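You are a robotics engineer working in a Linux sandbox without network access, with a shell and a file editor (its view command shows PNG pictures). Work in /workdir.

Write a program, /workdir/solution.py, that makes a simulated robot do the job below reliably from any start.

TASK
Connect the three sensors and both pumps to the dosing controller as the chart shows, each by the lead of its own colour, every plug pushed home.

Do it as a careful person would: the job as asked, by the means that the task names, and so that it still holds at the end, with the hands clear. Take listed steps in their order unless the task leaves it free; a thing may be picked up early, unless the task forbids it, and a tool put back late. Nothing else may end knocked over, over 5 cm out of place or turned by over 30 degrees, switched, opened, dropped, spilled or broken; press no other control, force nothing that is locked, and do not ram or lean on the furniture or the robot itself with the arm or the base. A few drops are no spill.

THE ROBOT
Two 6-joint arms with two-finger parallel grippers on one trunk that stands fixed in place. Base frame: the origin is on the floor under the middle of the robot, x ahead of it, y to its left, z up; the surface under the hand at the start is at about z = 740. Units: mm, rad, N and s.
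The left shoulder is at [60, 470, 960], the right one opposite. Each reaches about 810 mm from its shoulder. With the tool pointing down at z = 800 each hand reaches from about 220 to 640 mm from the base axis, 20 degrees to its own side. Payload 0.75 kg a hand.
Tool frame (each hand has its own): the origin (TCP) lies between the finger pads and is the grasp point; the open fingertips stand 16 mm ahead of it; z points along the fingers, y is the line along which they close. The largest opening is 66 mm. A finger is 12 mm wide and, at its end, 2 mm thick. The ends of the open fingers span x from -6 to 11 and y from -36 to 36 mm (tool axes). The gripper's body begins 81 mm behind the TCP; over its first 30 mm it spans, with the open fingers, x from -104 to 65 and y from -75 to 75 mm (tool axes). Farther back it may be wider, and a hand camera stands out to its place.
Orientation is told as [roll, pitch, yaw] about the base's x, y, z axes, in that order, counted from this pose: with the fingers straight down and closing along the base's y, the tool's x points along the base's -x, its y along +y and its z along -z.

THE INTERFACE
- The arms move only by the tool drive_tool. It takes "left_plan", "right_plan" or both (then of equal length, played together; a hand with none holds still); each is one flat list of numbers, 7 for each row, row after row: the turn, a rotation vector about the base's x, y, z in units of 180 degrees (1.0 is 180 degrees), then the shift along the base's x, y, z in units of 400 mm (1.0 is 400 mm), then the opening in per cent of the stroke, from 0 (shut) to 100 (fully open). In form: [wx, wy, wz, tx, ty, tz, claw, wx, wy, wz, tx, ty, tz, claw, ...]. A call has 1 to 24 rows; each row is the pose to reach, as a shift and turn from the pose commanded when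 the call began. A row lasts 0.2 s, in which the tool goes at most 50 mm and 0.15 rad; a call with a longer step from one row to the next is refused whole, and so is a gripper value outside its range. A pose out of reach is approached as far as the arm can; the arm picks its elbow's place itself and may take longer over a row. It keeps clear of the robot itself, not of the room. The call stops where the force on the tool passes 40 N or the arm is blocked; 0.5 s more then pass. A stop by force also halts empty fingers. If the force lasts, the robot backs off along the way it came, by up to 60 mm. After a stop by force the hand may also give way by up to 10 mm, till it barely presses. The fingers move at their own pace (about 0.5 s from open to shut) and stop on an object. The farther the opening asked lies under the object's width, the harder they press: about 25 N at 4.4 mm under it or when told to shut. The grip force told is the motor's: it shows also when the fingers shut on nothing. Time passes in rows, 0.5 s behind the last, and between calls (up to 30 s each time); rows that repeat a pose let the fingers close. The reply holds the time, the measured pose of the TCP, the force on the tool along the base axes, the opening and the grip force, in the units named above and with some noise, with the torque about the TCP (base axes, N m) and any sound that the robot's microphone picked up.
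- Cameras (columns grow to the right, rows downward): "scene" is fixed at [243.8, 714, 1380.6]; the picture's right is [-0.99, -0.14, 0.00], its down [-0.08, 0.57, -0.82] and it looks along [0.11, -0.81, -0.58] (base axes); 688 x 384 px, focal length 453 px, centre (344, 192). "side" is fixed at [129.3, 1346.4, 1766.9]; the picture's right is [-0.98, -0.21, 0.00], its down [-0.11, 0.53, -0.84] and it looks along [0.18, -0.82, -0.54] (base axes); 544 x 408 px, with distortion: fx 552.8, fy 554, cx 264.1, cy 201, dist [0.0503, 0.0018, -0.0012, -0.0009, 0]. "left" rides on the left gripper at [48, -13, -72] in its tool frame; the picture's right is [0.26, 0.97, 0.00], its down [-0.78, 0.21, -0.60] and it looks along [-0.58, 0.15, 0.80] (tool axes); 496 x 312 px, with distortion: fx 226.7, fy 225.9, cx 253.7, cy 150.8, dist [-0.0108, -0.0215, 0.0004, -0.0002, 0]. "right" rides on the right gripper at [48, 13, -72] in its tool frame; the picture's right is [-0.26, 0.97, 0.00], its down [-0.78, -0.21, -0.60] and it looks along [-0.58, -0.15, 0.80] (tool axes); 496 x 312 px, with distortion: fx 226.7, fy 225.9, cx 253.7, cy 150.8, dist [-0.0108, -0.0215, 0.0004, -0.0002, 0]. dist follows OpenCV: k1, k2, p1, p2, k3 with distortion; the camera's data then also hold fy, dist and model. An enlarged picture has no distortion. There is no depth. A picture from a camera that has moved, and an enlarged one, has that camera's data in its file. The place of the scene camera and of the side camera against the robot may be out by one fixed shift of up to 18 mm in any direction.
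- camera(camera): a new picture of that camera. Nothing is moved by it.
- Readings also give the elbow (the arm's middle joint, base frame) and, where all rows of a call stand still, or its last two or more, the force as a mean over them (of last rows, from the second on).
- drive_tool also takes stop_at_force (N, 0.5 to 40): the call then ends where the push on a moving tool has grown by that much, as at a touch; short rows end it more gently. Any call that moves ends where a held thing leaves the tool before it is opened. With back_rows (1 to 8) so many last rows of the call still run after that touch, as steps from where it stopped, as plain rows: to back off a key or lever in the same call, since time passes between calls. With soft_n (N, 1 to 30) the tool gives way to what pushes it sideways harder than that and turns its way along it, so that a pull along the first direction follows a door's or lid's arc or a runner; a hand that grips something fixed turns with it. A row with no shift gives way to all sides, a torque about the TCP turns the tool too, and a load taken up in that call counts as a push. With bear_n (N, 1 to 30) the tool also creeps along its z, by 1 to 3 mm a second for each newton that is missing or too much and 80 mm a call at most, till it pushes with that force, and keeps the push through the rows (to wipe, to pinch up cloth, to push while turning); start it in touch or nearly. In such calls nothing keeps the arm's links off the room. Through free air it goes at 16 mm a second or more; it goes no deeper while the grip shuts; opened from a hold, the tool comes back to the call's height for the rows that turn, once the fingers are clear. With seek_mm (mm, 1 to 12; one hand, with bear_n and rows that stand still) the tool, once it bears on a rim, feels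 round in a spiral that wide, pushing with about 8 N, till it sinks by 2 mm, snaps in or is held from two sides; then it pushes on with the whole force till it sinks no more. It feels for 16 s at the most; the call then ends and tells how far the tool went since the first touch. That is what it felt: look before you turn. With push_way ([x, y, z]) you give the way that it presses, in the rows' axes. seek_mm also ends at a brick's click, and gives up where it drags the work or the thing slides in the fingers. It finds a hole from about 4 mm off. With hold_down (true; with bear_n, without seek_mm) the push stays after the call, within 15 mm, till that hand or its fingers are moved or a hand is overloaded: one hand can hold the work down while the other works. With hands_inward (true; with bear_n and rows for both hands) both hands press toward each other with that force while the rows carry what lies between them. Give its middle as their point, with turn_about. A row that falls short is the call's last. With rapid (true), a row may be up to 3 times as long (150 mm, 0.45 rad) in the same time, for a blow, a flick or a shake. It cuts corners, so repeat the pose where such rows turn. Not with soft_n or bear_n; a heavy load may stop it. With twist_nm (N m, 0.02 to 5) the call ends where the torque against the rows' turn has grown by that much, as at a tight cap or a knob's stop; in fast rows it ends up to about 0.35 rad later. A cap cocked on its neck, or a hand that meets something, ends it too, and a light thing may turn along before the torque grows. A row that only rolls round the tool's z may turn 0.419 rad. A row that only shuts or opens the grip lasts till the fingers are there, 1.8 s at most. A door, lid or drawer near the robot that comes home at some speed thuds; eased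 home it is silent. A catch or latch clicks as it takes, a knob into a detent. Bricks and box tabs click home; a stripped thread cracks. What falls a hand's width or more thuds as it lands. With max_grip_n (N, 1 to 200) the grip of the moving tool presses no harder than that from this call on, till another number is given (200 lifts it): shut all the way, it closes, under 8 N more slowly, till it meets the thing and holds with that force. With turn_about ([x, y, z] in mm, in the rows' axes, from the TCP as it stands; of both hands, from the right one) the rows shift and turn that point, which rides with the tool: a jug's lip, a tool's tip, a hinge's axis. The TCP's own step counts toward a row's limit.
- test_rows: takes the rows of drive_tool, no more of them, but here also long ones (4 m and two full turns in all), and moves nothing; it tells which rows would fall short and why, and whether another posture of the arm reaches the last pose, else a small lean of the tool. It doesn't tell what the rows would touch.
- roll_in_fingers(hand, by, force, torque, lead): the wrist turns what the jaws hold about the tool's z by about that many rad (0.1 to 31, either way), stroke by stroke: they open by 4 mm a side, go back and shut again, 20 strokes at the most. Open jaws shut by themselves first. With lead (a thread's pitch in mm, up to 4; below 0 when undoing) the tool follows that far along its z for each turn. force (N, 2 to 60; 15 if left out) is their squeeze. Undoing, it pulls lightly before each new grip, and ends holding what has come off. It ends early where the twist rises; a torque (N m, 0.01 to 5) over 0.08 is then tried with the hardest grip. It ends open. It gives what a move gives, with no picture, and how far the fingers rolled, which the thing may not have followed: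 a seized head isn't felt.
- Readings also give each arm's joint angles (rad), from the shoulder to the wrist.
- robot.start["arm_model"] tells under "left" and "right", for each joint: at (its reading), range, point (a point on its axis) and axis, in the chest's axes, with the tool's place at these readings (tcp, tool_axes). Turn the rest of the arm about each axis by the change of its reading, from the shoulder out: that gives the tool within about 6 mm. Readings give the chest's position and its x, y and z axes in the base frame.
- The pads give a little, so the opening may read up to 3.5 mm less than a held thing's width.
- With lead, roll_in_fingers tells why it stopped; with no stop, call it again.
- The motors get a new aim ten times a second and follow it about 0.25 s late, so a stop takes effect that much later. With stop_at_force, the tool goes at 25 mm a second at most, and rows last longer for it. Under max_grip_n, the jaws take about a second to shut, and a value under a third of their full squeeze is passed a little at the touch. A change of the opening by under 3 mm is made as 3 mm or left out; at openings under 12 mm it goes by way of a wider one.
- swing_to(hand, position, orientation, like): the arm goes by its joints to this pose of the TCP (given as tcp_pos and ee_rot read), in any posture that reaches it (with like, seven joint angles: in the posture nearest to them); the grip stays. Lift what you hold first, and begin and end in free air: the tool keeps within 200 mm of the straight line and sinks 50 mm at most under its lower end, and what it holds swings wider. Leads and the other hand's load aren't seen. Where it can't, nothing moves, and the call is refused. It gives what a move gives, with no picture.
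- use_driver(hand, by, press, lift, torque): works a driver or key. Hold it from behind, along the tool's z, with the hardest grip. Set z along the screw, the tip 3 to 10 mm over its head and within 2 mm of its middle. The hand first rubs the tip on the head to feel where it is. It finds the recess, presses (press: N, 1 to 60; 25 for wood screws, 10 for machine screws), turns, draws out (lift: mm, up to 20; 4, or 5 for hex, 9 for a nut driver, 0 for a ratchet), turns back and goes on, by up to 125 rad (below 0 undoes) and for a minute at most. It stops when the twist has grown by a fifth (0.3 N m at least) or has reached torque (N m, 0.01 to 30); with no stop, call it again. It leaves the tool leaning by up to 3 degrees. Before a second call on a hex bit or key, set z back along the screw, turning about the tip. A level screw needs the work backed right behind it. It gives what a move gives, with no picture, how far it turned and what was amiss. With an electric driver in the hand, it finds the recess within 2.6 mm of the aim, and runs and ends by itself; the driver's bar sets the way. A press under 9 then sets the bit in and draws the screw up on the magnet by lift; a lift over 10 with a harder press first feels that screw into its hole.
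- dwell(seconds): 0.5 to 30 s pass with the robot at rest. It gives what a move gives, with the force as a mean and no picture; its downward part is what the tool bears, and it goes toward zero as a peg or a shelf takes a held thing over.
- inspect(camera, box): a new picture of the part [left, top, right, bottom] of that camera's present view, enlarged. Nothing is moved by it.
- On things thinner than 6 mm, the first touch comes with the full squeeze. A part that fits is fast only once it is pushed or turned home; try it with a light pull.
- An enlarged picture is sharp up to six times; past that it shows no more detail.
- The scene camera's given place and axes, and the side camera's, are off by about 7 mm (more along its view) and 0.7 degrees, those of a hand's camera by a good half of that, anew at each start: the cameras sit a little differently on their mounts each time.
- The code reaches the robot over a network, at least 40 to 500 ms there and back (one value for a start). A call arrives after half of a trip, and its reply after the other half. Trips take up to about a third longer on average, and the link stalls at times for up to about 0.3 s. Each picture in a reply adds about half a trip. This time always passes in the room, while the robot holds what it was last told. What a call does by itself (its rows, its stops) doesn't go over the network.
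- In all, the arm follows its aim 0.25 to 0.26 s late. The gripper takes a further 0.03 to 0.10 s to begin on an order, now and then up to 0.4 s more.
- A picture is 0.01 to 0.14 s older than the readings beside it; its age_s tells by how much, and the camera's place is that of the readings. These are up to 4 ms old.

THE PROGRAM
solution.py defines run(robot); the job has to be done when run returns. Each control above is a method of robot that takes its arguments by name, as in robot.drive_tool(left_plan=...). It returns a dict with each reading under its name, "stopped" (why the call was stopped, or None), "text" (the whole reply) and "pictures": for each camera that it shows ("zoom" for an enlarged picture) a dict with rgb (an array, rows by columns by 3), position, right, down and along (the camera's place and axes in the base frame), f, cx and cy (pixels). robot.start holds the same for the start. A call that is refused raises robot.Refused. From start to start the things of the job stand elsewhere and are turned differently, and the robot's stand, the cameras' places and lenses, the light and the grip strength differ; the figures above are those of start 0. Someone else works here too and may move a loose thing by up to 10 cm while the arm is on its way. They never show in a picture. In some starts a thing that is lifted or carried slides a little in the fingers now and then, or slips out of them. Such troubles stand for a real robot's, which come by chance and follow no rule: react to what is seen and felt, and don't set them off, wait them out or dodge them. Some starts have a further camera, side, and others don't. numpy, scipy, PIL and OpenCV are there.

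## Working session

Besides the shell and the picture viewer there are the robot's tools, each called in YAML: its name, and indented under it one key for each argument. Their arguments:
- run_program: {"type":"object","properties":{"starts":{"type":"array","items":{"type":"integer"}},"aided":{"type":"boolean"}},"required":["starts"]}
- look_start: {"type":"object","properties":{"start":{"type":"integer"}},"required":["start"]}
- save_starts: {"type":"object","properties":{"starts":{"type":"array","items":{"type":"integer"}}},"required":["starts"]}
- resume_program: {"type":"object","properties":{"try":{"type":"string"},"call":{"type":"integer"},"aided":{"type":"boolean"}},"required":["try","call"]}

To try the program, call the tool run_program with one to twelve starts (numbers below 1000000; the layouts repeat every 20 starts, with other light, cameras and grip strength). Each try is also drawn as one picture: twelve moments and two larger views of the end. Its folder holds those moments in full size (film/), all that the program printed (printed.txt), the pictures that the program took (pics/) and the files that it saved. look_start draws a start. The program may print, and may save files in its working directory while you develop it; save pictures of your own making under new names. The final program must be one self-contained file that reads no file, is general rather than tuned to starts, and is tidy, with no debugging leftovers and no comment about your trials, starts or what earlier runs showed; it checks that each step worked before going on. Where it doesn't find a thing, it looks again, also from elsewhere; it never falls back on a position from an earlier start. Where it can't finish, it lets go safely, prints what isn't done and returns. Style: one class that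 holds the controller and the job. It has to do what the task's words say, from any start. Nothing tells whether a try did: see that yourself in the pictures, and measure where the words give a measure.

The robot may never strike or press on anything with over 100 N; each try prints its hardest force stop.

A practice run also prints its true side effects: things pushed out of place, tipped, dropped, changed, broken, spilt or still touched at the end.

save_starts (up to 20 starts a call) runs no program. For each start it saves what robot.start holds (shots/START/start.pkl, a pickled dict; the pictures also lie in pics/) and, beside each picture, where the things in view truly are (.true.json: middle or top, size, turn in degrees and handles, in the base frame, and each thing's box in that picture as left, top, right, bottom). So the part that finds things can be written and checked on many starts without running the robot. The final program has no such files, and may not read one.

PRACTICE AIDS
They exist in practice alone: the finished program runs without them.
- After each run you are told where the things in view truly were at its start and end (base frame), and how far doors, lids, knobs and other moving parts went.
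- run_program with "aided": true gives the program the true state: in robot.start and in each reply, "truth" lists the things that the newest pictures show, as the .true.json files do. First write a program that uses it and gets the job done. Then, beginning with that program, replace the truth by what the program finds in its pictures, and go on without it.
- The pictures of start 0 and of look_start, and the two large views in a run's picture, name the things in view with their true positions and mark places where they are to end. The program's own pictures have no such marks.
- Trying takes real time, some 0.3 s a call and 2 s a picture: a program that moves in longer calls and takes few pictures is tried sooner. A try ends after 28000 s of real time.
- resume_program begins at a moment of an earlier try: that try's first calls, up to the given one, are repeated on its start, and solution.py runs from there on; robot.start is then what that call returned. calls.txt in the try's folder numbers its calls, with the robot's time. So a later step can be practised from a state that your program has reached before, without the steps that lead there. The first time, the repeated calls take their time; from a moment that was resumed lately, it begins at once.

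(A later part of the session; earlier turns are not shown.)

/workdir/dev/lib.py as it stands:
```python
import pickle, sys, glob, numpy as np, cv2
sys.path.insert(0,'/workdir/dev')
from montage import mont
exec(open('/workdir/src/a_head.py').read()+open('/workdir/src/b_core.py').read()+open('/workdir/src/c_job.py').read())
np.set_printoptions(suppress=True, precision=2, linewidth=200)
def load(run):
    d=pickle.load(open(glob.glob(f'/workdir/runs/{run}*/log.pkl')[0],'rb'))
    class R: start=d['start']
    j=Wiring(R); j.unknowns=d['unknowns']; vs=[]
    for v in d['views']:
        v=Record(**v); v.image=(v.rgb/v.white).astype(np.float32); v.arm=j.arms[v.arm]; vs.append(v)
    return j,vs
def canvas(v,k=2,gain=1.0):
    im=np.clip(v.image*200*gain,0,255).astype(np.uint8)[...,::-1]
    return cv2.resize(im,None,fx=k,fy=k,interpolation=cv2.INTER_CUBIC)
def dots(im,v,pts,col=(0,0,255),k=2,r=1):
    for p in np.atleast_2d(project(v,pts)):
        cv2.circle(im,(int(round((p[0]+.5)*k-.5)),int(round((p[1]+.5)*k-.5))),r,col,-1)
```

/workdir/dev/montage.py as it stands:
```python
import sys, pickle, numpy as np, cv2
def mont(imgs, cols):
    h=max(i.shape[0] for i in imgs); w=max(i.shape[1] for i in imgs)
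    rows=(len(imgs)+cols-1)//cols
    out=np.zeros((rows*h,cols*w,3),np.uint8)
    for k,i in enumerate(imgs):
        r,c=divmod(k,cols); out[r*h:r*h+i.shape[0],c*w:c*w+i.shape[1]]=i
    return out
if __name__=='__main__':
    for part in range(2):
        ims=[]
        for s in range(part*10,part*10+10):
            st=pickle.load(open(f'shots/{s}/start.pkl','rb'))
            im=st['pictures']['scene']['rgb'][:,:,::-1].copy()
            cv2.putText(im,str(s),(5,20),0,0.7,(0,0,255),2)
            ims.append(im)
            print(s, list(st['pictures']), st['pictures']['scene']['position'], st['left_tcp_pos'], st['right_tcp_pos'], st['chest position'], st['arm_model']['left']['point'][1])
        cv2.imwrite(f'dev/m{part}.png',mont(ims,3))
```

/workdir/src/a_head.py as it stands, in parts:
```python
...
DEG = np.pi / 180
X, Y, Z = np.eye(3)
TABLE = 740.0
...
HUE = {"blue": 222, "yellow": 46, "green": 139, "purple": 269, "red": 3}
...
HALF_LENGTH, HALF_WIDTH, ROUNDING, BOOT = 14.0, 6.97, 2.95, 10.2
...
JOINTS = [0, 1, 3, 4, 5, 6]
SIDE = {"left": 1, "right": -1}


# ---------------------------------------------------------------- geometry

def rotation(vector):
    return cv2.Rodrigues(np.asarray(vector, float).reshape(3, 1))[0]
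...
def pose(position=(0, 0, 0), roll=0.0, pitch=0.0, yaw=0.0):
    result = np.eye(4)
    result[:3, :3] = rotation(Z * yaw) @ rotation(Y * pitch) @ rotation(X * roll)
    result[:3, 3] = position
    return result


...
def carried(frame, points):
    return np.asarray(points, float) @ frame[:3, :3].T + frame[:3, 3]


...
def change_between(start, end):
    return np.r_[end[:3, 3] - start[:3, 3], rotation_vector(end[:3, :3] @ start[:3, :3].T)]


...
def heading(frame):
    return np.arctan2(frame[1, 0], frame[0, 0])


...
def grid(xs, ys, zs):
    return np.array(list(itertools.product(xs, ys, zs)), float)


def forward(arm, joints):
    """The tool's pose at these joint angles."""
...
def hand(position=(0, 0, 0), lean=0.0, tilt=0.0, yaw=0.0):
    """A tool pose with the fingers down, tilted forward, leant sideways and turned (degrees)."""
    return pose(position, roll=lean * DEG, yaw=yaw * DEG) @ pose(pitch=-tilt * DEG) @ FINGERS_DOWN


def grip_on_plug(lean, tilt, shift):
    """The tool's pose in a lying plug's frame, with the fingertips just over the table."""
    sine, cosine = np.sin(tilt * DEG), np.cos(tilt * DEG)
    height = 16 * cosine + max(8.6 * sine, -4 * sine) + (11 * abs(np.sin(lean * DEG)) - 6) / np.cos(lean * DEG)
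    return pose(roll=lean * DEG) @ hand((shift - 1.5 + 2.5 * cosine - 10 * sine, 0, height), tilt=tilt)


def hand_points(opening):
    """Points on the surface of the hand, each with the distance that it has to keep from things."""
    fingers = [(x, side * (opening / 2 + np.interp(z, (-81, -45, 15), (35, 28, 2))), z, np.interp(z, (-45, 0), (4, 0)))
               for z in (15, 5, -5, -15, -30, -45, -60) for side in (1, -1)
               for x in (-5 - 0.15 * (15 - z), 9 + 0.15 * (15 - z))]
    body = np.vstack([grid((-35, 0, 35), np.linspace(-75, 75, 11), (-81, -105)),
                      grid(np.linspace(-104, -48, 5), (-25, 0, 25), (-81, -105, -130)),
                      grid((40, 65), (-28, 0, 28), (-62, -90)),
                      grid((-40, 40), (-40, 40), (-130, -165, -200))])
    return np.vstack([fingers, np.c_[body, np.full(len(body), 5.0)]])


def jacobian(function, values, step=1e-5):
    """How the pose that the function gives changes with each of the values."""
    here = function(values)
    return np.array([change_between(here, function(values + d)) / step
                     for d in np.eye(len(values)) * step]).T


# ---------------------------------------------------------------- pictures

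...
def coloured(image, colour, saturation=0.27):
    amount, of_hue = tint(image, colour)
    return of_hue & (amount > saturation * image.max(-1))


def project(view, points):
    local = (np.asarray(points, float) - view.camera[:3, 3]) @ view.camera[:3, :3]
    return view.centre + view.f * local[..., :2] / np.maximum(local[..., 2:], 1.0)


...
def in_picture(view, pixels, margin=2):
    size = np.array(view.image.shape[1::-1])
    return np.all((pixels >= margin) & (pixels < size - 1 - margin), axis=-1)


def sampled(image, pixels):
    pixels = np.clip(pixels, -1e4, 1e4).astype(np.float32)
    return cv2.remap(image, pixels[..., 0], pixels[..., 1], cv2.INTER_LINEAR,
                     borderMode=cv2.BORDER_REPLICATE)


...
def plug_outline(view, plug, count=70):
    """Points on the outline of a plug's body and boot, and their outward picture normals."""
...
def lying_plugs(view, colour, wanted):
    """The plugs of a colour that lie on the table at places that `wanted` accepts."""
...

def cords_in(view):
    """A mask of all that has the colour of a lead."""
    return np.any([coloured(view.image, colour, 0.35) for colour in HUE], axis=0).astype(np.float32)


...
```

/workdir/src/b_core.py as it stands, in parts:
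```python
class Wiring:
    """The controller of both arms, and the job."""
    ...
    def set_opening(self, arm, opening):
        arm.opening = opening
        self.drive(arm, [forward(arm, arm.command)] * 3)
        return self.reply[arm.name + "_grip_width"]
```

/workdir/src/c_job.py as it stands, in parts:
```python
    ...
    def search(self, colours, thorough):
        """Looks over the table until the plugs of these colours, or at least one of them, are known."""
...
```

```bash
cd /workdir; cat > dev/t2.py <<'E'
exec(open('/workdir/dev/lib.py').read())
import re
from scipy.optimize import minimize
o=pickle.load(open(glob.glob('runs/012*/probe.pkl')[0],'rb'))
data=[]
for p in o:
    m=re.search(r'row (\d+): (.*?); short by ([\d.]+)',p[-1])
    if m is None: data.append((p[:6],750,False))
    elif m[1]=='3' and 'body' in m[2]: data.append((p[:6],750+float(m[3]),True))
P=[(carried(hand((p[0],p[1],z),p[3],p[4],p[2]),hand_points(p[5])[:,:3]),hand_points(p[5])[:,3]) for p,z,_ in data]
hit=np.array([d[2] for d in data])
def gaps(v):
    return np.array([np.min(np.maximum(a[:,0]-v[0],a[:,2]-v[1])-m) for a,m in P])
def loss(v):
    g=gaps(v); return np.sum(np.abs(g[hit]))+np.sum(np.maximum(0,-g[~hit]))
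r=minimize(loss,[175,825],method='Nelder-Mead'); print(r.x)
g=gaps(r.x); print(np.percentile(g[hit],[0,2,10,50,90,98,100]), np.sort(g[~hit])[:12])
for i in np.argsort(-g*hit)[:14]:
    a,m=P[i]; k=np.argmin(np.maximum(a[:,0]-r.x[0],a[:,2]-r.x[1])-m)
    print(np.array(data[i][0]).round(),data[i][1],round(g[i],1),hand_points(data[i][0][5])[k], a[k])
for i in np.argsort(g)[:14]:
    a,m=P[i]; k=np.argmin(np.maximum(a[:,0]-r.x[0],a[:,2]-r.x[1])-m)
    print(np.array(data[i][0]).round(),data[i][1],hit[i],round(g[i],1),hand_points(data[i][0][5])[k], a[k])
# closest x of plugs over the layouts
import json
for s in range(20):
    t=json.load(open(f'shots/{s}/pics/000_scene.true.json'))['things']+json.load(open(f'shots/{s}/pics/000_left.true.json'))['things']+json.load(open(f'shots/{s}/pics/000_right.true.json'))['things']
    pl={tuple(x['centre'][:2]) for x in t if x['name'].endswith('plug')}
    print(s,len(pl),sorted(pl)[:3])
E
python3 dev/t2.py
```

```text
[180.87 828.24]
[-28.83 -18.34 -11.15   2.07  13.49  51.58  63.35] [-23.27 -19.57 -18.7  -18.62 -16.28 -15.61 -14.99 -12.74 -12.47 -12.38 -11.5  -11.25]
[ 181.  405. -105.    8.   24.   13.] 910.0 63.4 [ 9.  -8.5 15.   0. ] [175.56 408.09 891.59]
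[164. 392.  32.  17.  -8.  13.] 908.0 62.4 [-5.  -8.5 15.   0. ] [168.49 390.93 890.68]
[169. 409.  -4.  29.  28.  13.] 906.0 58.4 [ 9.  -8.5 15.   0. ] [168.74 409.79 886.6 ]
[ 156.  441. -153.  -33.   -4.   28.] 905.0 55.2 [-5. 16. 15.  0.] [154.5  434.42 883.41]
[161. 331.  26. -30.  34.  28.] 905.0 53.7 [ 9. 16. 15.  0.] [159.74 335.9  881.91]
[ 161.  418. -176.   -9.    5.   28.] 900.0 53.6 [ 9. 16. 15.  0.] [169.29 405.67 881.84]
[160. 375.  44.  19.  28.  13.] 901.0 53.5 [ 9.  -8.5 15.   0. ] [161.19 372.16 881.73]
[173. 379. -98.   1. -12.  28.] 896.0 51.7 [ -5. -16.  15.   0.] [156.78 379.86 879.96]
[ 176.  392. -125.  -14.   34.   60.] 903.0 49.9 [ 9. 32. 15.  0.] [197.8  376.19 878.18]
[ 152.  386. -163.  -28.   20.   13.] 897.0 49.6 [ 9.   8.5 15.   0. ] [155.26 387.55 877.86]
[ 180.  403. -138.  -19.   30.   13.] 896.0 48.4 [ 9.   8.5 15.   0. ] [181.43 401.43 876.68]
[ 171.  431. -155.  -26.   33.   28.] 890.0 39.0 [ 9. 16. 15.  0.] [172.86 424.75 867.24]
[ 193.  390. -109.   12.  -12.   13.] 883.0 37.6 [-5.  -8.5 15.   0. ] [187.85 389.87 865.83]
[233. 396.  62. -31.  -9.  28.] 879.0 37.5 [10.5  20.33  5.    0.  ] [213.78 393.04 865.76]
[235. 119.  -7. -23.  26.  13.] 790.0 True -28.8 [ 65.  28. -62.   5.] [154.29 165.31 804.41]
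[ 249.   50. -166.  -15.   -9.   60.] 754.0 True -24.7 [-104.   25.  -81.    5.] [146.16 -17.11 808.49]
[ 255.  182. -172.  -19.   -5.   28.] 750 False -23.3 [-104.   25.  -81.    5.] [152.71 120.09 809.97]
[250. 198. -12.  33.  14.  28.] 789.0 True -21.8 [ 65. -28. -62.   5.] [163.82 166.76 811.42]
[232. 193. -31. -27.  25.  28.] 788.0 True -19.9 [ 65.   0. -62.   5.] [165.39 247.53 813.32]
[242. 272. -36.   3.   5.  28.] 757.0 True -19.6 [ 65. -28. -62.   5.] [166.29 288.61 811.12]
[ 212.  261. -175.  -24.   -0.   28.] 750 False -19.6 [-104.   25.  -81.    5.] [112.18 197.32 813.67]
[282. 116.  46. -23.  11.  28.] 750 False -18.7 [  35.   75. -105.    5.] [167.17 150.44 809.9 ]
[ 232.  197. -169.  -33.    7.   13.] 750 False -18.6 [-104.   25.  -81.    5.] [154.25 109.2  814.62]
[251. 213.   2.  22.  24.  28.] 792.0 True -18.6 [ 65. -28. -62.   5.] [167.32 173.45 809.61]
[241.  -5. -22.   6.   5.  60.] 762.0 True -18.5 [ 65. -28. -62.   5.] [163.63  -9.44 814.75]
[155. 187.  93.  24.   0.  13.] 827.0 True -18.4 [ 9.  -8.5 15.   0. ] [157.46 177.95 809.84]
[228.  42. -12. -33.   7.  60.] 771.0 True -17.7 [ 65.   0. -62.   5.] [163.38  85.87 815.54]
[281. 277. -48.  29.  26.  28.] 802.0 True -17.3 [ 35. -75. -81.   5.] [166.68 263.89 815.91]
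0 10 [(255.0, -3.0), (294.0, -11.0), (314.0, -103.0)]
1 10 [(305.0, 212.0), (344.0, 204.0), (368.0, -1.0)]
2 10 [(257.0, 62.0), (296.0, 52.0), (302.0, -81.0)]
3 10 [(294.0, -155.0), (295.0, -31.0), (328.0, -54.0)]
4 10 [(207.0, -18.0), (239.0, -42.0), (304.0, 142.0)]
5 10 [(276.0, 85.0), (316.0, 81.0), (332.0, 184.0)]
6 10 [(318.0, 101.0), (335.0, -69.0), (356.0, 115.0)]
7 10 [(254.0, 148.0), (292.0, 9.0), (294.0, 142.0)]
8 10 [(300.0, 0.0), (319.0, -85.0), (340.0, -2.0)]
9 10 [(254.0, 85.0), (289.0, 66.0), (325.0, -29.0)]
10 10 [(246.0, 132.0), (279.0, 123.0), (321.0, 22.0)]
11 10 [(247.0, -99.0), (249.0, -190.0), (287.0, -102.0)]
12 10 [(266.0, 12.0), (305.0, 4.0), (318.0, -91.0)]
13 10 [(185.0, -118.0), (225.0, -114.0), (292.0, -253.0)]
14 10 [(206.0, 39.0), (243.0, 27.0), (265.0, -164.0)]
15 10 [(252.0, -43.0), (284.0, -66.0), (301.0, 41.0)]
16 10 [(204.0, 138.0), (238.0, 117.0), (256.0, 21.0)]
17 10 [(204.0, 23.0), (244.0, 19.0), (295.0, 49.0)]
18 10 [(294.0, 147.0), (303.0, 7.0), (317.0, -177.0)]
19 10 [(282.0, 170.0), (322.0, 170.0), (355.0, 96.0)]
```

```bash
cd /workdir; python3 - <<'E'
exec(open('/workdir/dev/lib.py').read())
ims=[]
for s in (13,16):
    for c in ('scene','side','left','right'):
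        f=f'shots/{s}/pics/000_{c}.png'
        im=cv2.imread(f)
        if im is not None and c in('scene','right' if s==13 else 'left'): ims.append(cv2.resize(im,(800,int(800*im.shape[0]/im.shape[1]))))
ims=[cv2.copyMakeBorder(i,0,504-i.shape[0],0,0,0) for i in ims]
cv2.imwrite('dev/m.png',np.vstack([np.hstack(ims[:2]),np.hstack(ims[2:4])]))
import re
o=pickle.load(open(glob.glob('runs/012*/probe.pkl')[0],'rb'))
fr=[p for p in o if 'every' in p[-1]]
for p in sorted(fr,key=lambda p:p[0])[:16]: print(np.round(p[:6]))
E
```

```text
[ 202.  233. -174.  -23.   12.   28.]
[ 207.    9. -179.    0.    0.   60.]
[ 208.  304. -179.    0.    0.   13.]
[ 212.  261. -175.  -24.   -0.   28.]
[213.  70. 177. -29.  11.  13.]
[ 213.  444. -151.   -6.   31.   28.]
[214. 180.  20.  32. -11.  28.]
[ 214.  355. -175.   30.   34.   28.]
[ 218.  234. -147.  -18.   25.   13.]
[219. 205. 179. -20.   7.  28.]
[ 220.  378. -150.   -7.   31.   13.]
[221. 148. 131.  28.  -4.  60.]
[222.   7. 101.  26.   1.  28.]
[ 224.   25. -179.    0.    0.   28.]
[226.  22.  73.  22.  -3.  28.]
[227. 277. -39. -33.   2.  28.]
```

View /workdir/dev/m.png

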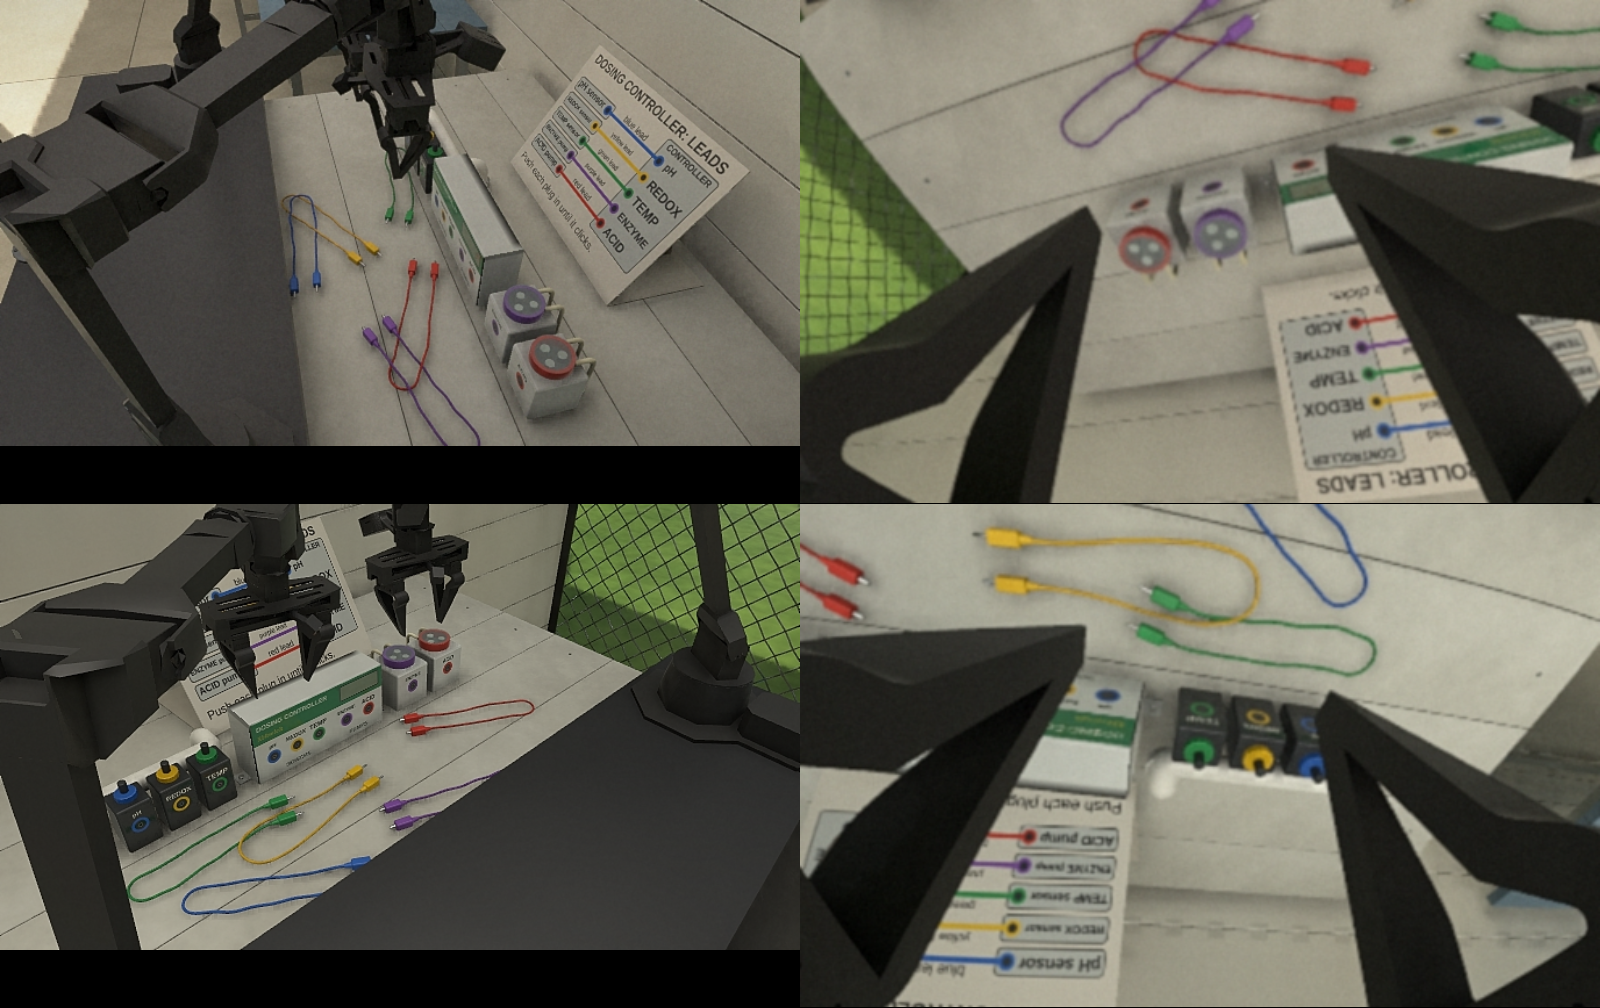

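```bash
cd /workdir; cat > dev/t3.py <<'E'
exec(open('/workdir/dev/lib.py').read())
import re
from scipy.optimize import least_squares
o=pickle.load(open(glob.glob('runs/012*/probe.pkl')[0],'rb'))
data=[]
for p in o:
    if p[1]>290: continue
    m=re.search(r'row (\d+): (.*?); short by ([\d.]+)',p[-1])
    if m is None: data.append((p[:6],750,False))
    elif m[1]=='3' and 'body' in m[2]: data.append((p[:6],750+float(m[3]),True))
T=np.array([hand((p[0],p[1],z),p[3],p[4],p[2]) for p,z,_ in data]); O=np.array([p[5] for p,_,_ in data]); hit=np.array([d[2] for d in data])
names='xe zt tipx0 tipx1 fx0 fx1 y45 y81 bx0 bx1 by bz cx cy cz c2x c2z ry'.split()
v0=np.array([180,828,-5,9,-19,23,28,35,-35,35,75,-81,-104,25,-105,-48,-90,0.])
def model(v):
    d=dict(zip(names,v)); zs=np.linspace(15,-81,25); s=(15-zs)/96
    F=np.array([(x,side*yy,z,side) for z,t in zip(zs,s) for side in(1,-1) for yy in [np.interp(z,(-81,-45,15),(d['y81'],d['y45'],2))] for x in (d['tipx0']+t*(d['fx0']-d['tipx0']),d['tipx1']+t*(d['fx1']-d['tipx1']))])
    B=grid(np.linspace(d['bx0'],d['bx1'],9),np.linspace(-d['by'],d['by'],21),(d['bz'],d['bz']-8,d['bz']-16,-105))
    C=np.array([(d['cx']+t*(d['c2x']-d['cx']),y,d['cz']+t*(d['c2z']-d['cz'])) for t in np.linspace(0,1,9) for y in np.linspace(-d['cy'],d['cy'],7)])
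    P=np.vstack([F,np.c_[B,np.zeros(len(B))],np.c_[C,np.zeros(len(C))]])
    return d,P
def gaps(v,which=False):
    d,P=model(v)
    Q=np.repeat(P[None,:,:3],len(T),0); Q[:,:,1]+=P[None,:,3]*O[:,None]/2
    W=Q@T[:,:3,:3].transpose(0,2,1)+T[:,None,:3,3]
    g=np.maximum(W[...,0]-d['xe'],W[...,2]-d['zt'])
    return (g.min(1),Q[np.arange(len(T)),g.argmin(1)]) if which else g.min(1)
def res(v):
    g=gaps(v); return np.r_[np.where(hit,g,np.minimum(g,0)),(v-v0)*0.03]
r=least_squares(res,v0,loss='soft_l1',f_scale=2,diff_step=None,x_scale=1,max_nfev=40)
print(dict(zip(names,r.x.round(1))))
g,q=gaps(r.x,True); print(hit.sum(),np.percentile(g[hit],[0,2,10,50,90,98,100]), np.sort(g[~hit])[:12])
for i in np.argsort(-np.abs(g)*hit)[:14]: print(np.array(data[i][0]).round(),data[i][1],round(g[i],1),q[i])
E
python3 dev/t3.py
python3 - <<'E'
exec(open('/workdir/dev/lib.py').read())
j,vs=load('010_start11')
sel=[v for v in vs if v.kind=='overlook'][-4:]
ims=[]
for v in sel:
    im=canvas(v,1.5); dots(im,v,grid((180,),np.arange(-400,400,15),(828,)),(0,0,255),1.5,2);  dots(im,v,grid((170,),np.arange(-400,400,15),(820,)),(0,255,0),1.5,2); dots(im,v,grid((180,),np.arange(-400,400,15),(740,)),(255,0,0),1.5,2); ims.append(im); print(v.camera[:3,3])
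cv2.imwrite('dev/m.png',mont(ims,2))
E
```

```text
{'xe': np.float64(185.5), 'zt': np.float64(830.5), 'tipx0': np.float64(-0.8), 'tipx1': np.float64(7.7), 'fx0': np.float64(-14.6), 'fx1': np.float64(18.4), 'y45': np.float64(44.7), 'y81': np.float64(47.9), 'bx0': np.float64(-20.4), 'bx1': np.float64(50.9), 'by': np.float64(11.4), 'bz': np.float64(-73.1), 'cx': np.float64(-104.5), 'cy': np.float64(19.3), 'cz': np.float64(-104.7), 'c2x': np.float64(-32.1), 'c2z': np.float64(-93.2), 'ry': np.float64(0.0)}
250 [-20.69 -13.36  -7.02  -0.1    5.97   9.07  11.83] [-7.87 -6.51 -2.73 -2.7  -1.74 -0.64  0.44  0.49  0.64  1.25  1.39  1.84]
[155. 187.  93.  24.   0.  13.] 827.0 -20.7 [ 7.72 -8.5  15.  ]
[157. 100. -81. -20.  17.  28.] 830.0 -20.0 [ 7.72 16.   15.  ]
[170. 163. -56. -25.  30.  13.] 829.0 -14.6 [ 7.72  8.5  15.  ]
[182. 213. 134.  31.  29.  13.] 826.0 -14.5 [ 7.72  8.5  15.  ]
[171. -31. -46. -18. -15.  13.] 832.0 -14.1 [-0.75  8.5  15.  ]
[ 168.  262. -116.  -15.   19.   13.] 834.0 -13.3 [ 7.72  8.5  15.  ]
[182.  32. -46. -26.  -5.  13.] 827.0 -13.3 [-0.75 -8.5  15.  ]
[ 248.  -11. -107.    7.   24.   60.] 763.0 -12.9 [-11.71 -76.09 -61.  ]
[258.   8. -74.   7.   3.  60.] 759.0 -12.9 [ 17.05 -76.8  -69.  ]
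[170.   5.  84.  35.  -2.  28.] 821.0 -12.7 [-0.75 16.   15.  ]
[271. 283.  77.  -9.  24.  13.] 773.0 11.8 [ 18.39  54.37 -81.  ]
[201.  52. -77.  32.   7.  13.] 856.0 10.6 [  8.16 -11.34  11.  ]
[190. 276. -88.  33.   7.  13.] 859.0 10.5 [ 7.72 -8.5  15.  ]
[204.  96. -93.  18.  15.  13.] 854.0 10.5 [  8.6  -14.19   7.  ]
[212.71  -5.27 945.56]
[216.91 -11.06 943.84]
[216.05 -15.96 943.96]
[220.16 -18.99 943.23]
```

```bash
cd /workdir; sed -i 's/O=np.array(\[p\[5\] for p,_,_ in data\])/O=np.array([66. for p,_,_ in data])/' dev/t3.py; python3 dev/t3.py
```

```text
{'xe': np.float64(178.8), 'zt': np.float64(828.2), 'tipx0': np.float64(-3.0), 'tipx1': np.float64(7.8), 'fx0': np.float64(-27.6), 'fx1': np.float64(27.9), 'y45': np.float64(25.4), 'y81': np.float64(33.9), 'bx0': np.float64(-29.2), 'bx1': np.float64(63.4), 'by': np.float64(0.0), 'bz': np.float64(-73.0), 'cx': np.float64(-103.1), 'cy': np.float64(24.9), 'cz': np.float64(-101.5), 'c2x': np.float64(-47.6), 'c2z': np.float64(-97.4), 'ry': np.float64(0.0)}
250 [-5.67 -3.91 -1.82 -0.    1.73  2.65  6.32] [-1.34 -0.44  0.02  0.55  0.78  1.07  1.12  1.62  1.89  2.7   3.23  3.27]
[250. 198. -12.  33.  14.  28.] 789.0 6.3 [ 27.91 -66.89 -81.  ]
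[ 253.  226. -105.    8.  -14.   13.] 770.0 -5.7 [-24.5  -64.06 -69.  ]
[264.  74. -56.  27.  31.  28.] 813.0 -5.6 [ 24.56 -63.12 -65.  ]
[232. 193. -31. -27.  25.  28.] 788.0 -5.4 [ 63.41   0.   -73.04]
[232.  46.  -6.  29.  24.  60.] 807.0 -5.3 [ 25.4  -64.06 -69.  ]
[271. 283.  77.  -9.  24.  13.] 773.0 5.1 [ 27.91  66.89 -81.  ]
[242. 272. -36.   3.   5.  28.] 757.0 -4.4 [ 26.23 -65.   -73.  ]
[239. 275. -29. -25.  19.  28.] 779.0 -3.9 [ 63.41  -0.   -73.04]
[281. 277. -48.  29.  26.  28.] 802.0 -3.7 [ 27.91 -66.89 -81.  ]
[ 248.    7. -152.   32.   -6.   28.] 797.0 -3.7 [-25.53 -65.   -73.  ]
[277. -24. -17.   5.  34.  13.] 795.0 3.6 [ 63.41  -0.   -81.04]
[228.  42. -12. -33.   7.  60.] 771.0 -3.4 [ 63.41   0.   -73.04]
[235. 119.  -7. -23.  26.  13.] 790.0 -3.3 [ 63.41   0.   -73.04]
[ 202.  160. -102.  -10.   -4.   13.] 834.0 -3.0 [ -3. -35.  15.]
```

View /workdir/dev/m.png

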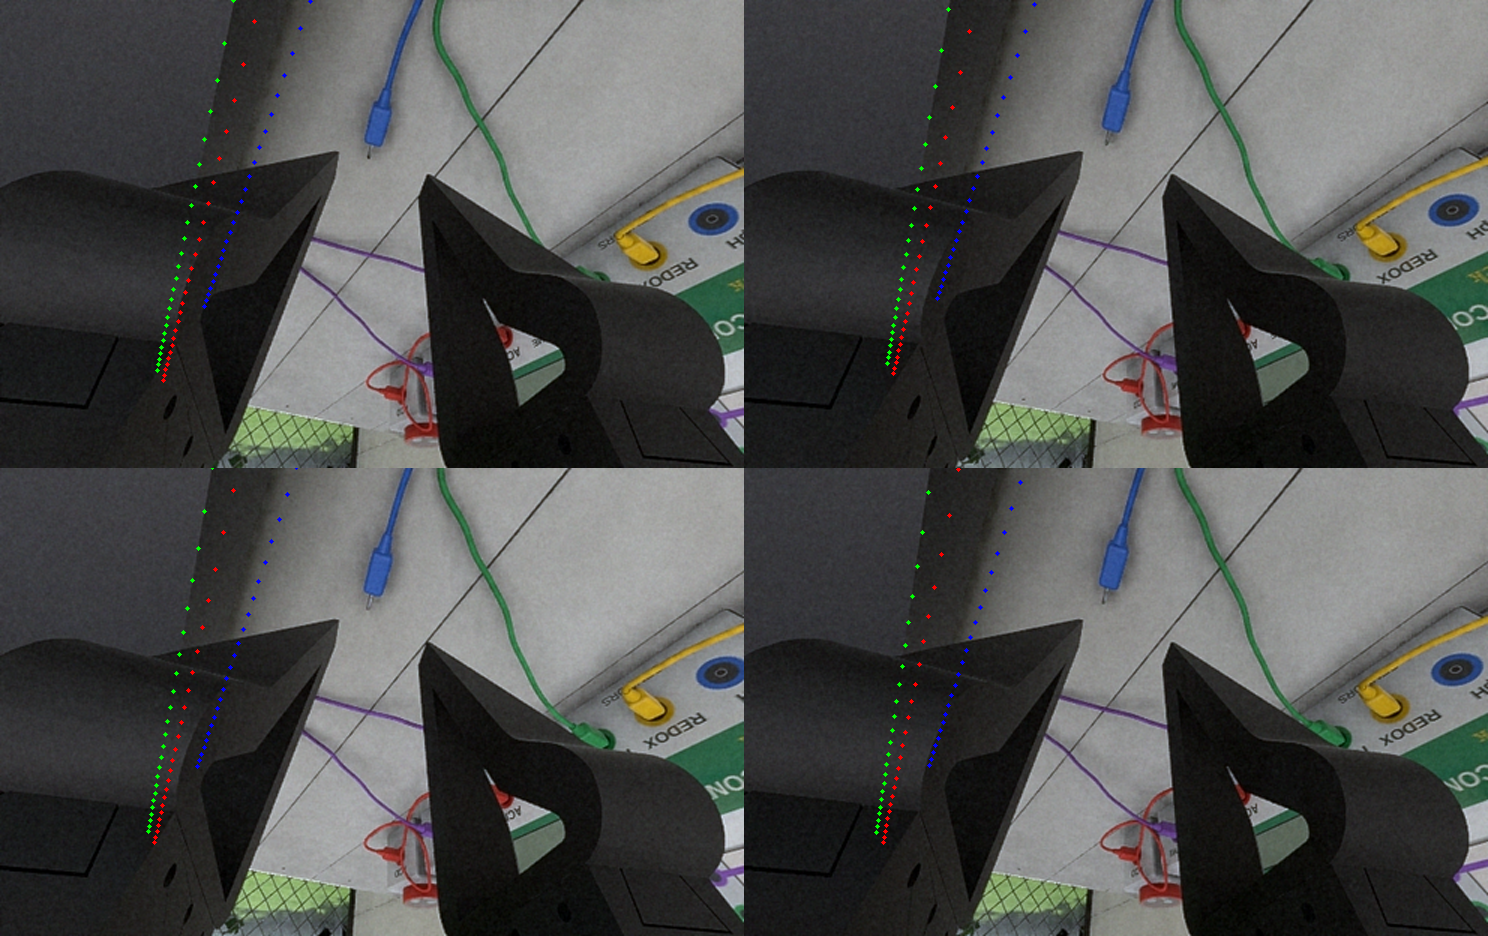

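```bash
cd /workdir; python3 - <<'E'
exec(open('/workdir/dev/lib.py').read())
ims=[]
for run,ns in (('010_start11',(31,33,34,36)),('010_start0',(29,74))):
    j,vs=load(run)
    for n in ns:
        v=vs[n]; im=canvas(v,1.4,1.2)
        if hasattr(v,'plug'):
            pts,_=plug_outline(v,v.plug); dots(im,v,pts,(0,255,0),1.4,1)
        ims.append(im)
cv2.imwrite('dev/m.png',mont(ims,2))
E
```

```text
(no output)
```

View /workdir/dev/m.png

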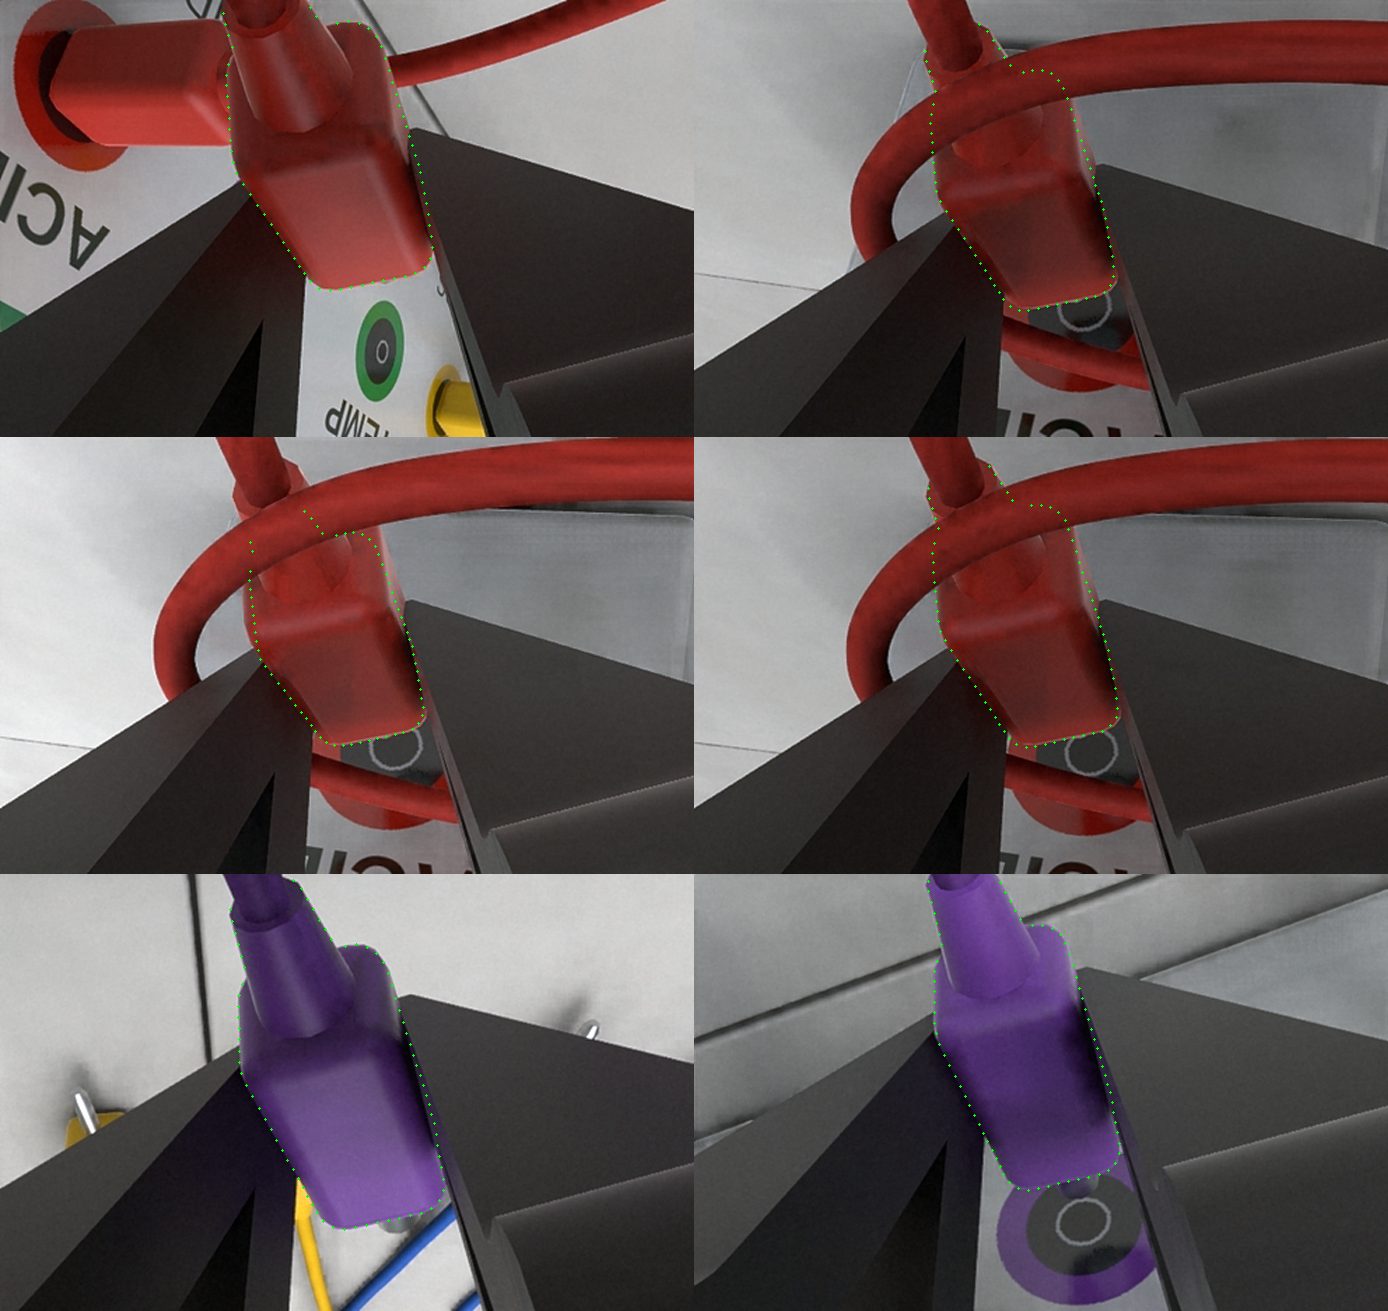

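```bash
cd /workdir; cp -r src src_v1; python3 - <<'E'
import re
a=open('src/a_head.py').read()
old=a[a.index('def hand_points'):a.index('def jacobian')]
new='''def hand_points(opening):
    """Points on the surface of the hand, each with the distance that it has to keep from things."""
    fingers = [(x, side * (opening / 2 + np.interp(z, (-81, -45, 15), (34, 26, 2))), z, np.interp(z, (-45, 0), (3, 0)))
               for z in range(15, -76, -9) for side in (1, -1)
               for x in (-5 - 0.22 * (15 - z), 9 + 0.19 * (15 - z))]
    body = np.vstack([grid((-28, 0, 28), np.linspace(-70, 70, 11), (-81, -105)),
                      grid(np.linspace(-104, -48, 5), (-25, 0, 25), (-97, -130)),
                      grid((40, 63), (-15, 15), (-73, -95)),
                      grid((-40, 40), (-40, 40), (-130, -165, -200))])
    return np.vstack([fingers, np.c_[body, np.full(len(body), 5.0)]])


def stand_gap(points):
    """How far points lie from the robot's stand and the feet of its arms."""
    x, y, z = points.T
    return np.minimum(np.maximum(x - STAND_FRONT, z - STAND_TOP),
                      np.max([x - FOOT_FRONT, z - FOOT_TOP, FOOT_SIDE - np.abs(y)], axis=0))


'''
a=a.replace(old,new)
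a=a.replace('''SIDE = {"left": 1, "right": -1}
''','''SIDE = {"left": 1, "right": -1}

# The robot's stand and the feet of its arms, and the distance that the robot keeps from them.
STAND_FRONT, STAND_TOP, KEEP_OFF = 170.0, 820.0, 9.0
FOOT_FRONT, FOOT_TOP, FOOT_SIDE = 188.0, 880.0, 320.0
''')
a=a.replace('''def cords_in(view):''','''def cord_behind(view, plug):
    """Poses along the cord of a lying plug, 8 mm apart, as far as it can be followed."""
    mask = coloured(view.image, plug.colour).astype(np.float32)
    place = np.r_[carried(plug.pose, -X * (HALF_LENGTH + BOOT))[:2], TABLE + 3]
    course, turns, trail = heading(plug.pose), np.arange(-45, 46, 5) * DEG, []
    for _ in range(40):
        ways = -np.c_[np.cos(course + turns), np.sin(course + turns), 0 * turns]
        pixels = project(view, place + ways[:, None] * np.arange(2, 17, 2)[:, None])
        cover = (sampled(mask, pixels) * in_picture(view, pixels)).mean(1)
        best = np.argmax(cover - 0.1 * np.abs(turns))
        if cover[best] < 0.35:
            break
        course, place = course + turns[best], place + 8 * ways[best]
        trail.append(pose(place, yaw=course))
    return trail


def cords_in(view):''')
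open('src/a_head.py','w').write(a)
E
cat > dev/t4.py <<'E'
exec(open('/workdir/dev/lib.py').read())
import re
o=pickle.load(open(glob.glob('runs/012*/probe.pkl')[0],'rb'))
H=hand_points(66); g=[];hit=[]; Y=[]
for p in o:
    m=re.search(r'row (\d+): (.*?); short by ([\d.]+)',p[-1])
    if m is None: z,h=750,False
    elif m[1]=='3' and 'body' in m[2]: z,h=750+float(m[3]),True
    else: continue
    g.append(stand_gap(carried(hand((p[0],p[1],z),p[3],p[4],p[2]),H[:,:3])).min()-KEEP_OFF); hit.append(h); Y.append(p[1])
g=np.array(g);hit=np.array(hit);Y=np.array(Y)
for s in (Y<290,Y>=290): print(np.percentile(g[hit&s],[0,2,10,50,90,98,100]), np.sort(g[~hit&s])[:12])
j,vs=load('010_start11')
ims=[]
for v in [v for v in vs if v.kind=='overlook'][::2][:6]:
    im=canvas(v,1.3); j.unknowns=v.unknowns
    for c in HUE:
        for p in lying_plugs(v,c,lambda p:p[0]<470):
            t=cord_behind(v,p)
            if t: dots(im,v,np.array([x[:3,3] for x in t]),(255,255,255),1.3,1)
    ims.append(im)
cv2.imwrite('dev/m.png',mont(ims,2))
E
python3 dev/t4.py
```

```text
Traceback (most recent call last):
  File "/workdir/dev/t4.py", line 10, in <module>
    g.append(stand_gap(carried(hand((p[0],p[1],z),p[3],p[4],p[2]),H[:,:3])).min()-KEEP_OFF); hit.append(h); Y.append(p[1])
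                               ~~~~^^^^^^^^^^^^^^^^^^^^^^^^^^^^^^
  File "<string>", line 146, in hand
  File "<string>", line 64, in pose
TypeError: can't multiply sequence by non-int of type 'float'
```

```bash
cd /workdir; sed -i 's/hit=\[\]; Y=\[\]/hit=[]; YY=[]/; s/Y.append/YY.append/; s/Y=np.array(Y)/YY=np.array(YY)/; s/(Y<290,Y>=290)/(YY<290,YY>=290)/' dev/t4.py; python3 dev/t4.py
```

```text
[-28.25 -20.52  -4.59  -0.98   1.01   2.46   3.93] [-10.37  -9.54  -4.75  -4.12  -3.99  -2.46  -0.99  -0.67  -0.4   -0.34   0.08   0.43]
[-54.29 -43.58 -38.15 -24.7   -6.18  -1.22  -1.08] [-32.13 -30.69 -28.21 -26.82 -25.28 -23.06 -22.77 -18.17 -16.3  -14.13 -14.05 -12.79]
```

View /workdir/dev/m.png

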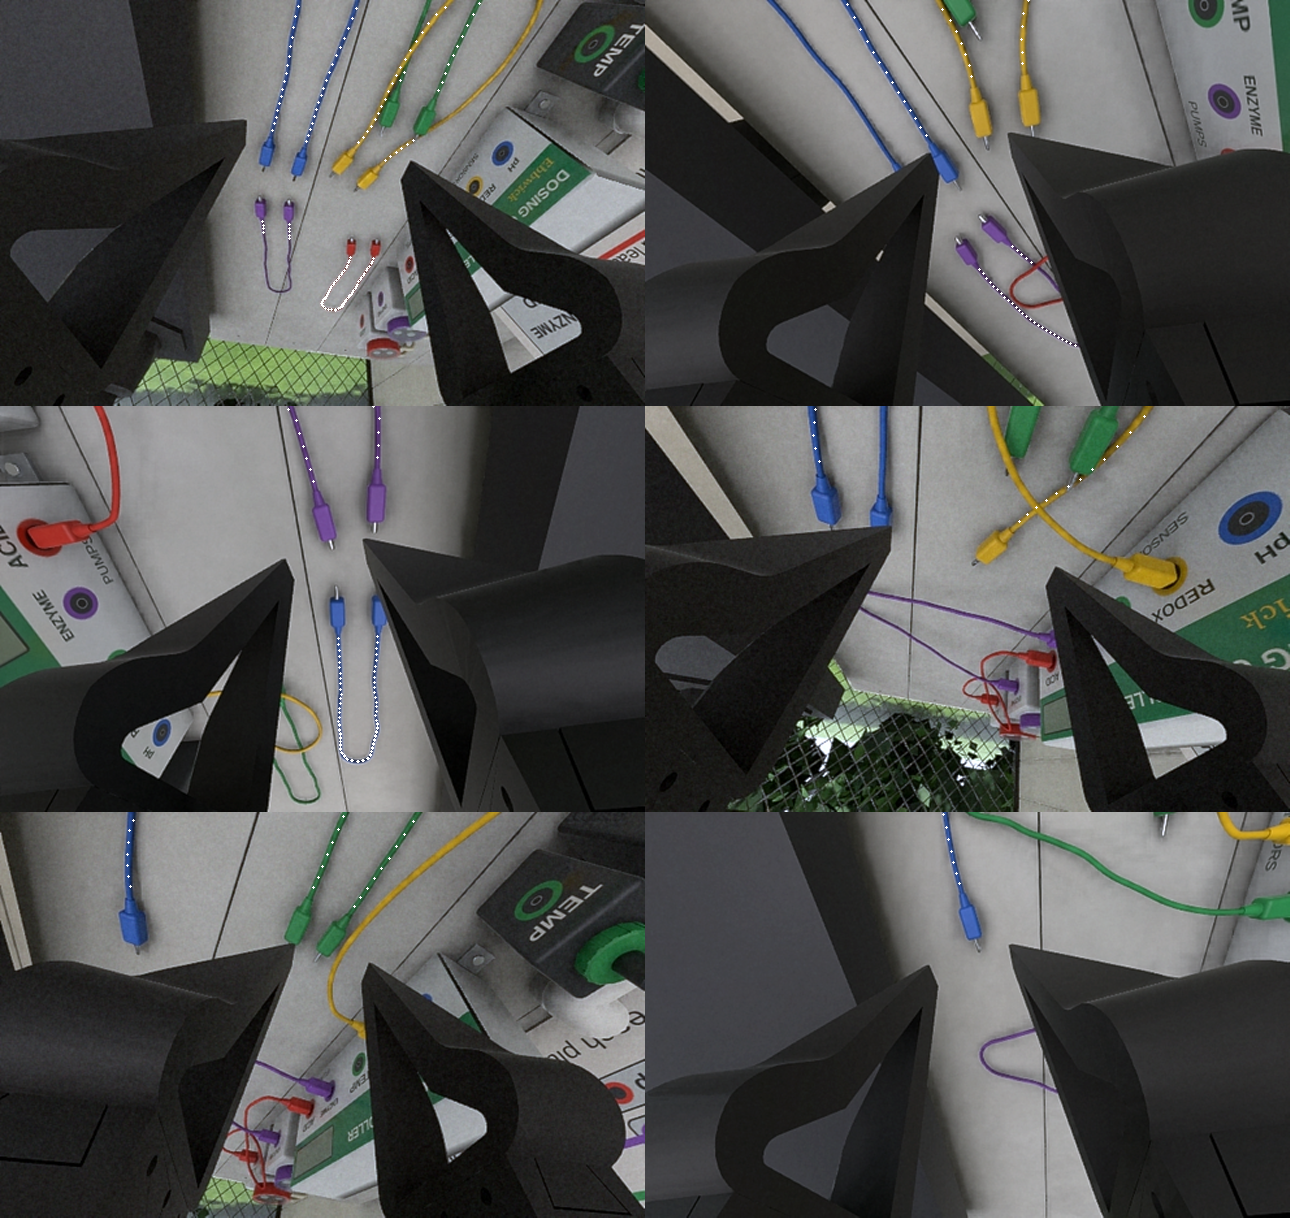

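```bash
cd /workdir; cat > dev/t4.py <<'E'
exec(open('/workdir/dev/lib.py').read())
import re
o=pickle.load(open(glob.glob('runs/012*/probe.pkl')[0],'rb'))
H=hand_points(66); W=[];hit=[]
for p in o:
    m=re.search(r'row (\d+): (.*?); short by ([\d.]+)',p[-1])
    if m is None: z,h=750,False
    elif m[1]=='3' and 'body' in m[2]: z,h=750+float(m[3]),True
    else: continue
    W.append(carried(hand((p[0],p[1],z),p[3],p[4],p[2]),H[:,:3])); hit.append(h)
W=np.array(W);hit=np.array(hit); x,y,z=W.transpose(2,0,1)
g0=np.maximum(x-170,z-820).min(1)-9
out=[]
for r in range(80,150,4):
  for top in range(840,890,4):
    g=np.minimum(g0,np.maximum(np.hypot(x-60,np.abs(y)-470)-r,z-top).min(1)-9)
    out.append((np.abs(g[hit]).sum()+np.maximum(0,-g[~hit]).sum(),r,top,np.percentile(g[hit],[0,2,10,50,90,98,100]),np.sort(g[~hit])[:5]))
print(min(out,key=lambda t:t[0]))
E
python3 dev/t4.py
```

```text
(np.float64(623.6885711180596), 100, 884, array([-11.03,  -5.88,  -3.04,  -0.82,   1.56,   3.78,  14.64]), array([-4.12, -3.99, -2.95, -2.46, -0.99]))
```

```bash
cd /workdir; python3 - <<'E'
a=open('src/a_head.py').read()
a=a.replace('''    return np.minimum(np.maximum(x - STAND_FRONT, z - STAND_TOP),
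                      np.max([x - FOOT_FRONT, z - FOOT_TOP, FOOT_SIDE - np.abs(y)], axis=0))
''','''    return np.minimum(np.maximum(x - STAND_FRONT, z - STAND_TOP),
                      np.maximum(np.hypot(x - FOOT[0], np.abs(y) - FOOT[1]) - FOOT_RADIUS, z - FOOT_TOP))
''').replace('FOOT_FRONT, FOOT_TOP, FOOT_SIDE = 188.0, 880.0, 320.0','FOOT, FOOT_RADIUS, FOOT_TOP = (60.0, 470.0), 100.0, 884.0')
open('src/a_head.py','w').write(a)
E
cat src/a_head.py > solution.py; printf '\n\n' >> solution.py; cat src/b_core.py src/c_job.py >> solution.py; cat >> solution.py <<'E'

import pickle, time, re
def run(robot):
    j = Wiring(robot)
    def test(arm, tools, opening):
        start = forward(arm, arm.command); rows = []
        for tool in tools:
            c = change_between(start, tool); rows += [*c[3:] / np.pi, *c[:3] / 400, opening / 0.66]
        return robot.test_rows(**{arm.name + "_plan": [float(x) for x in rows]})["text"]
    arm = j.arms["left"]
    for opening in (66, 24):
        j.set_opening(arm, opening)
        for x, lean in ((215, 8), (205, 16), (205, 24), (197, 24), (197, 32), (190, 32)):
            tool = pose((x, 50, 746.5), yaw=-90 * DEG) @ grip_on_plug(-lean, 12, 0)
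            t = test(arm, [hand((300, 50, 1000), 0, 0, -45), tool @ pose(-Z * 150), tool], opening)
            m = re.search(r'row (\d+): (.*?); short by ([\d.]+)', t)
            print(opening, x, lean, round(stand_gap(carried(tool, hand_points(opening)[:, :3])).min() - 9, 1), m and m.groups())
E
python3 -m py_compile solution.py
```

```text
(no output)
```

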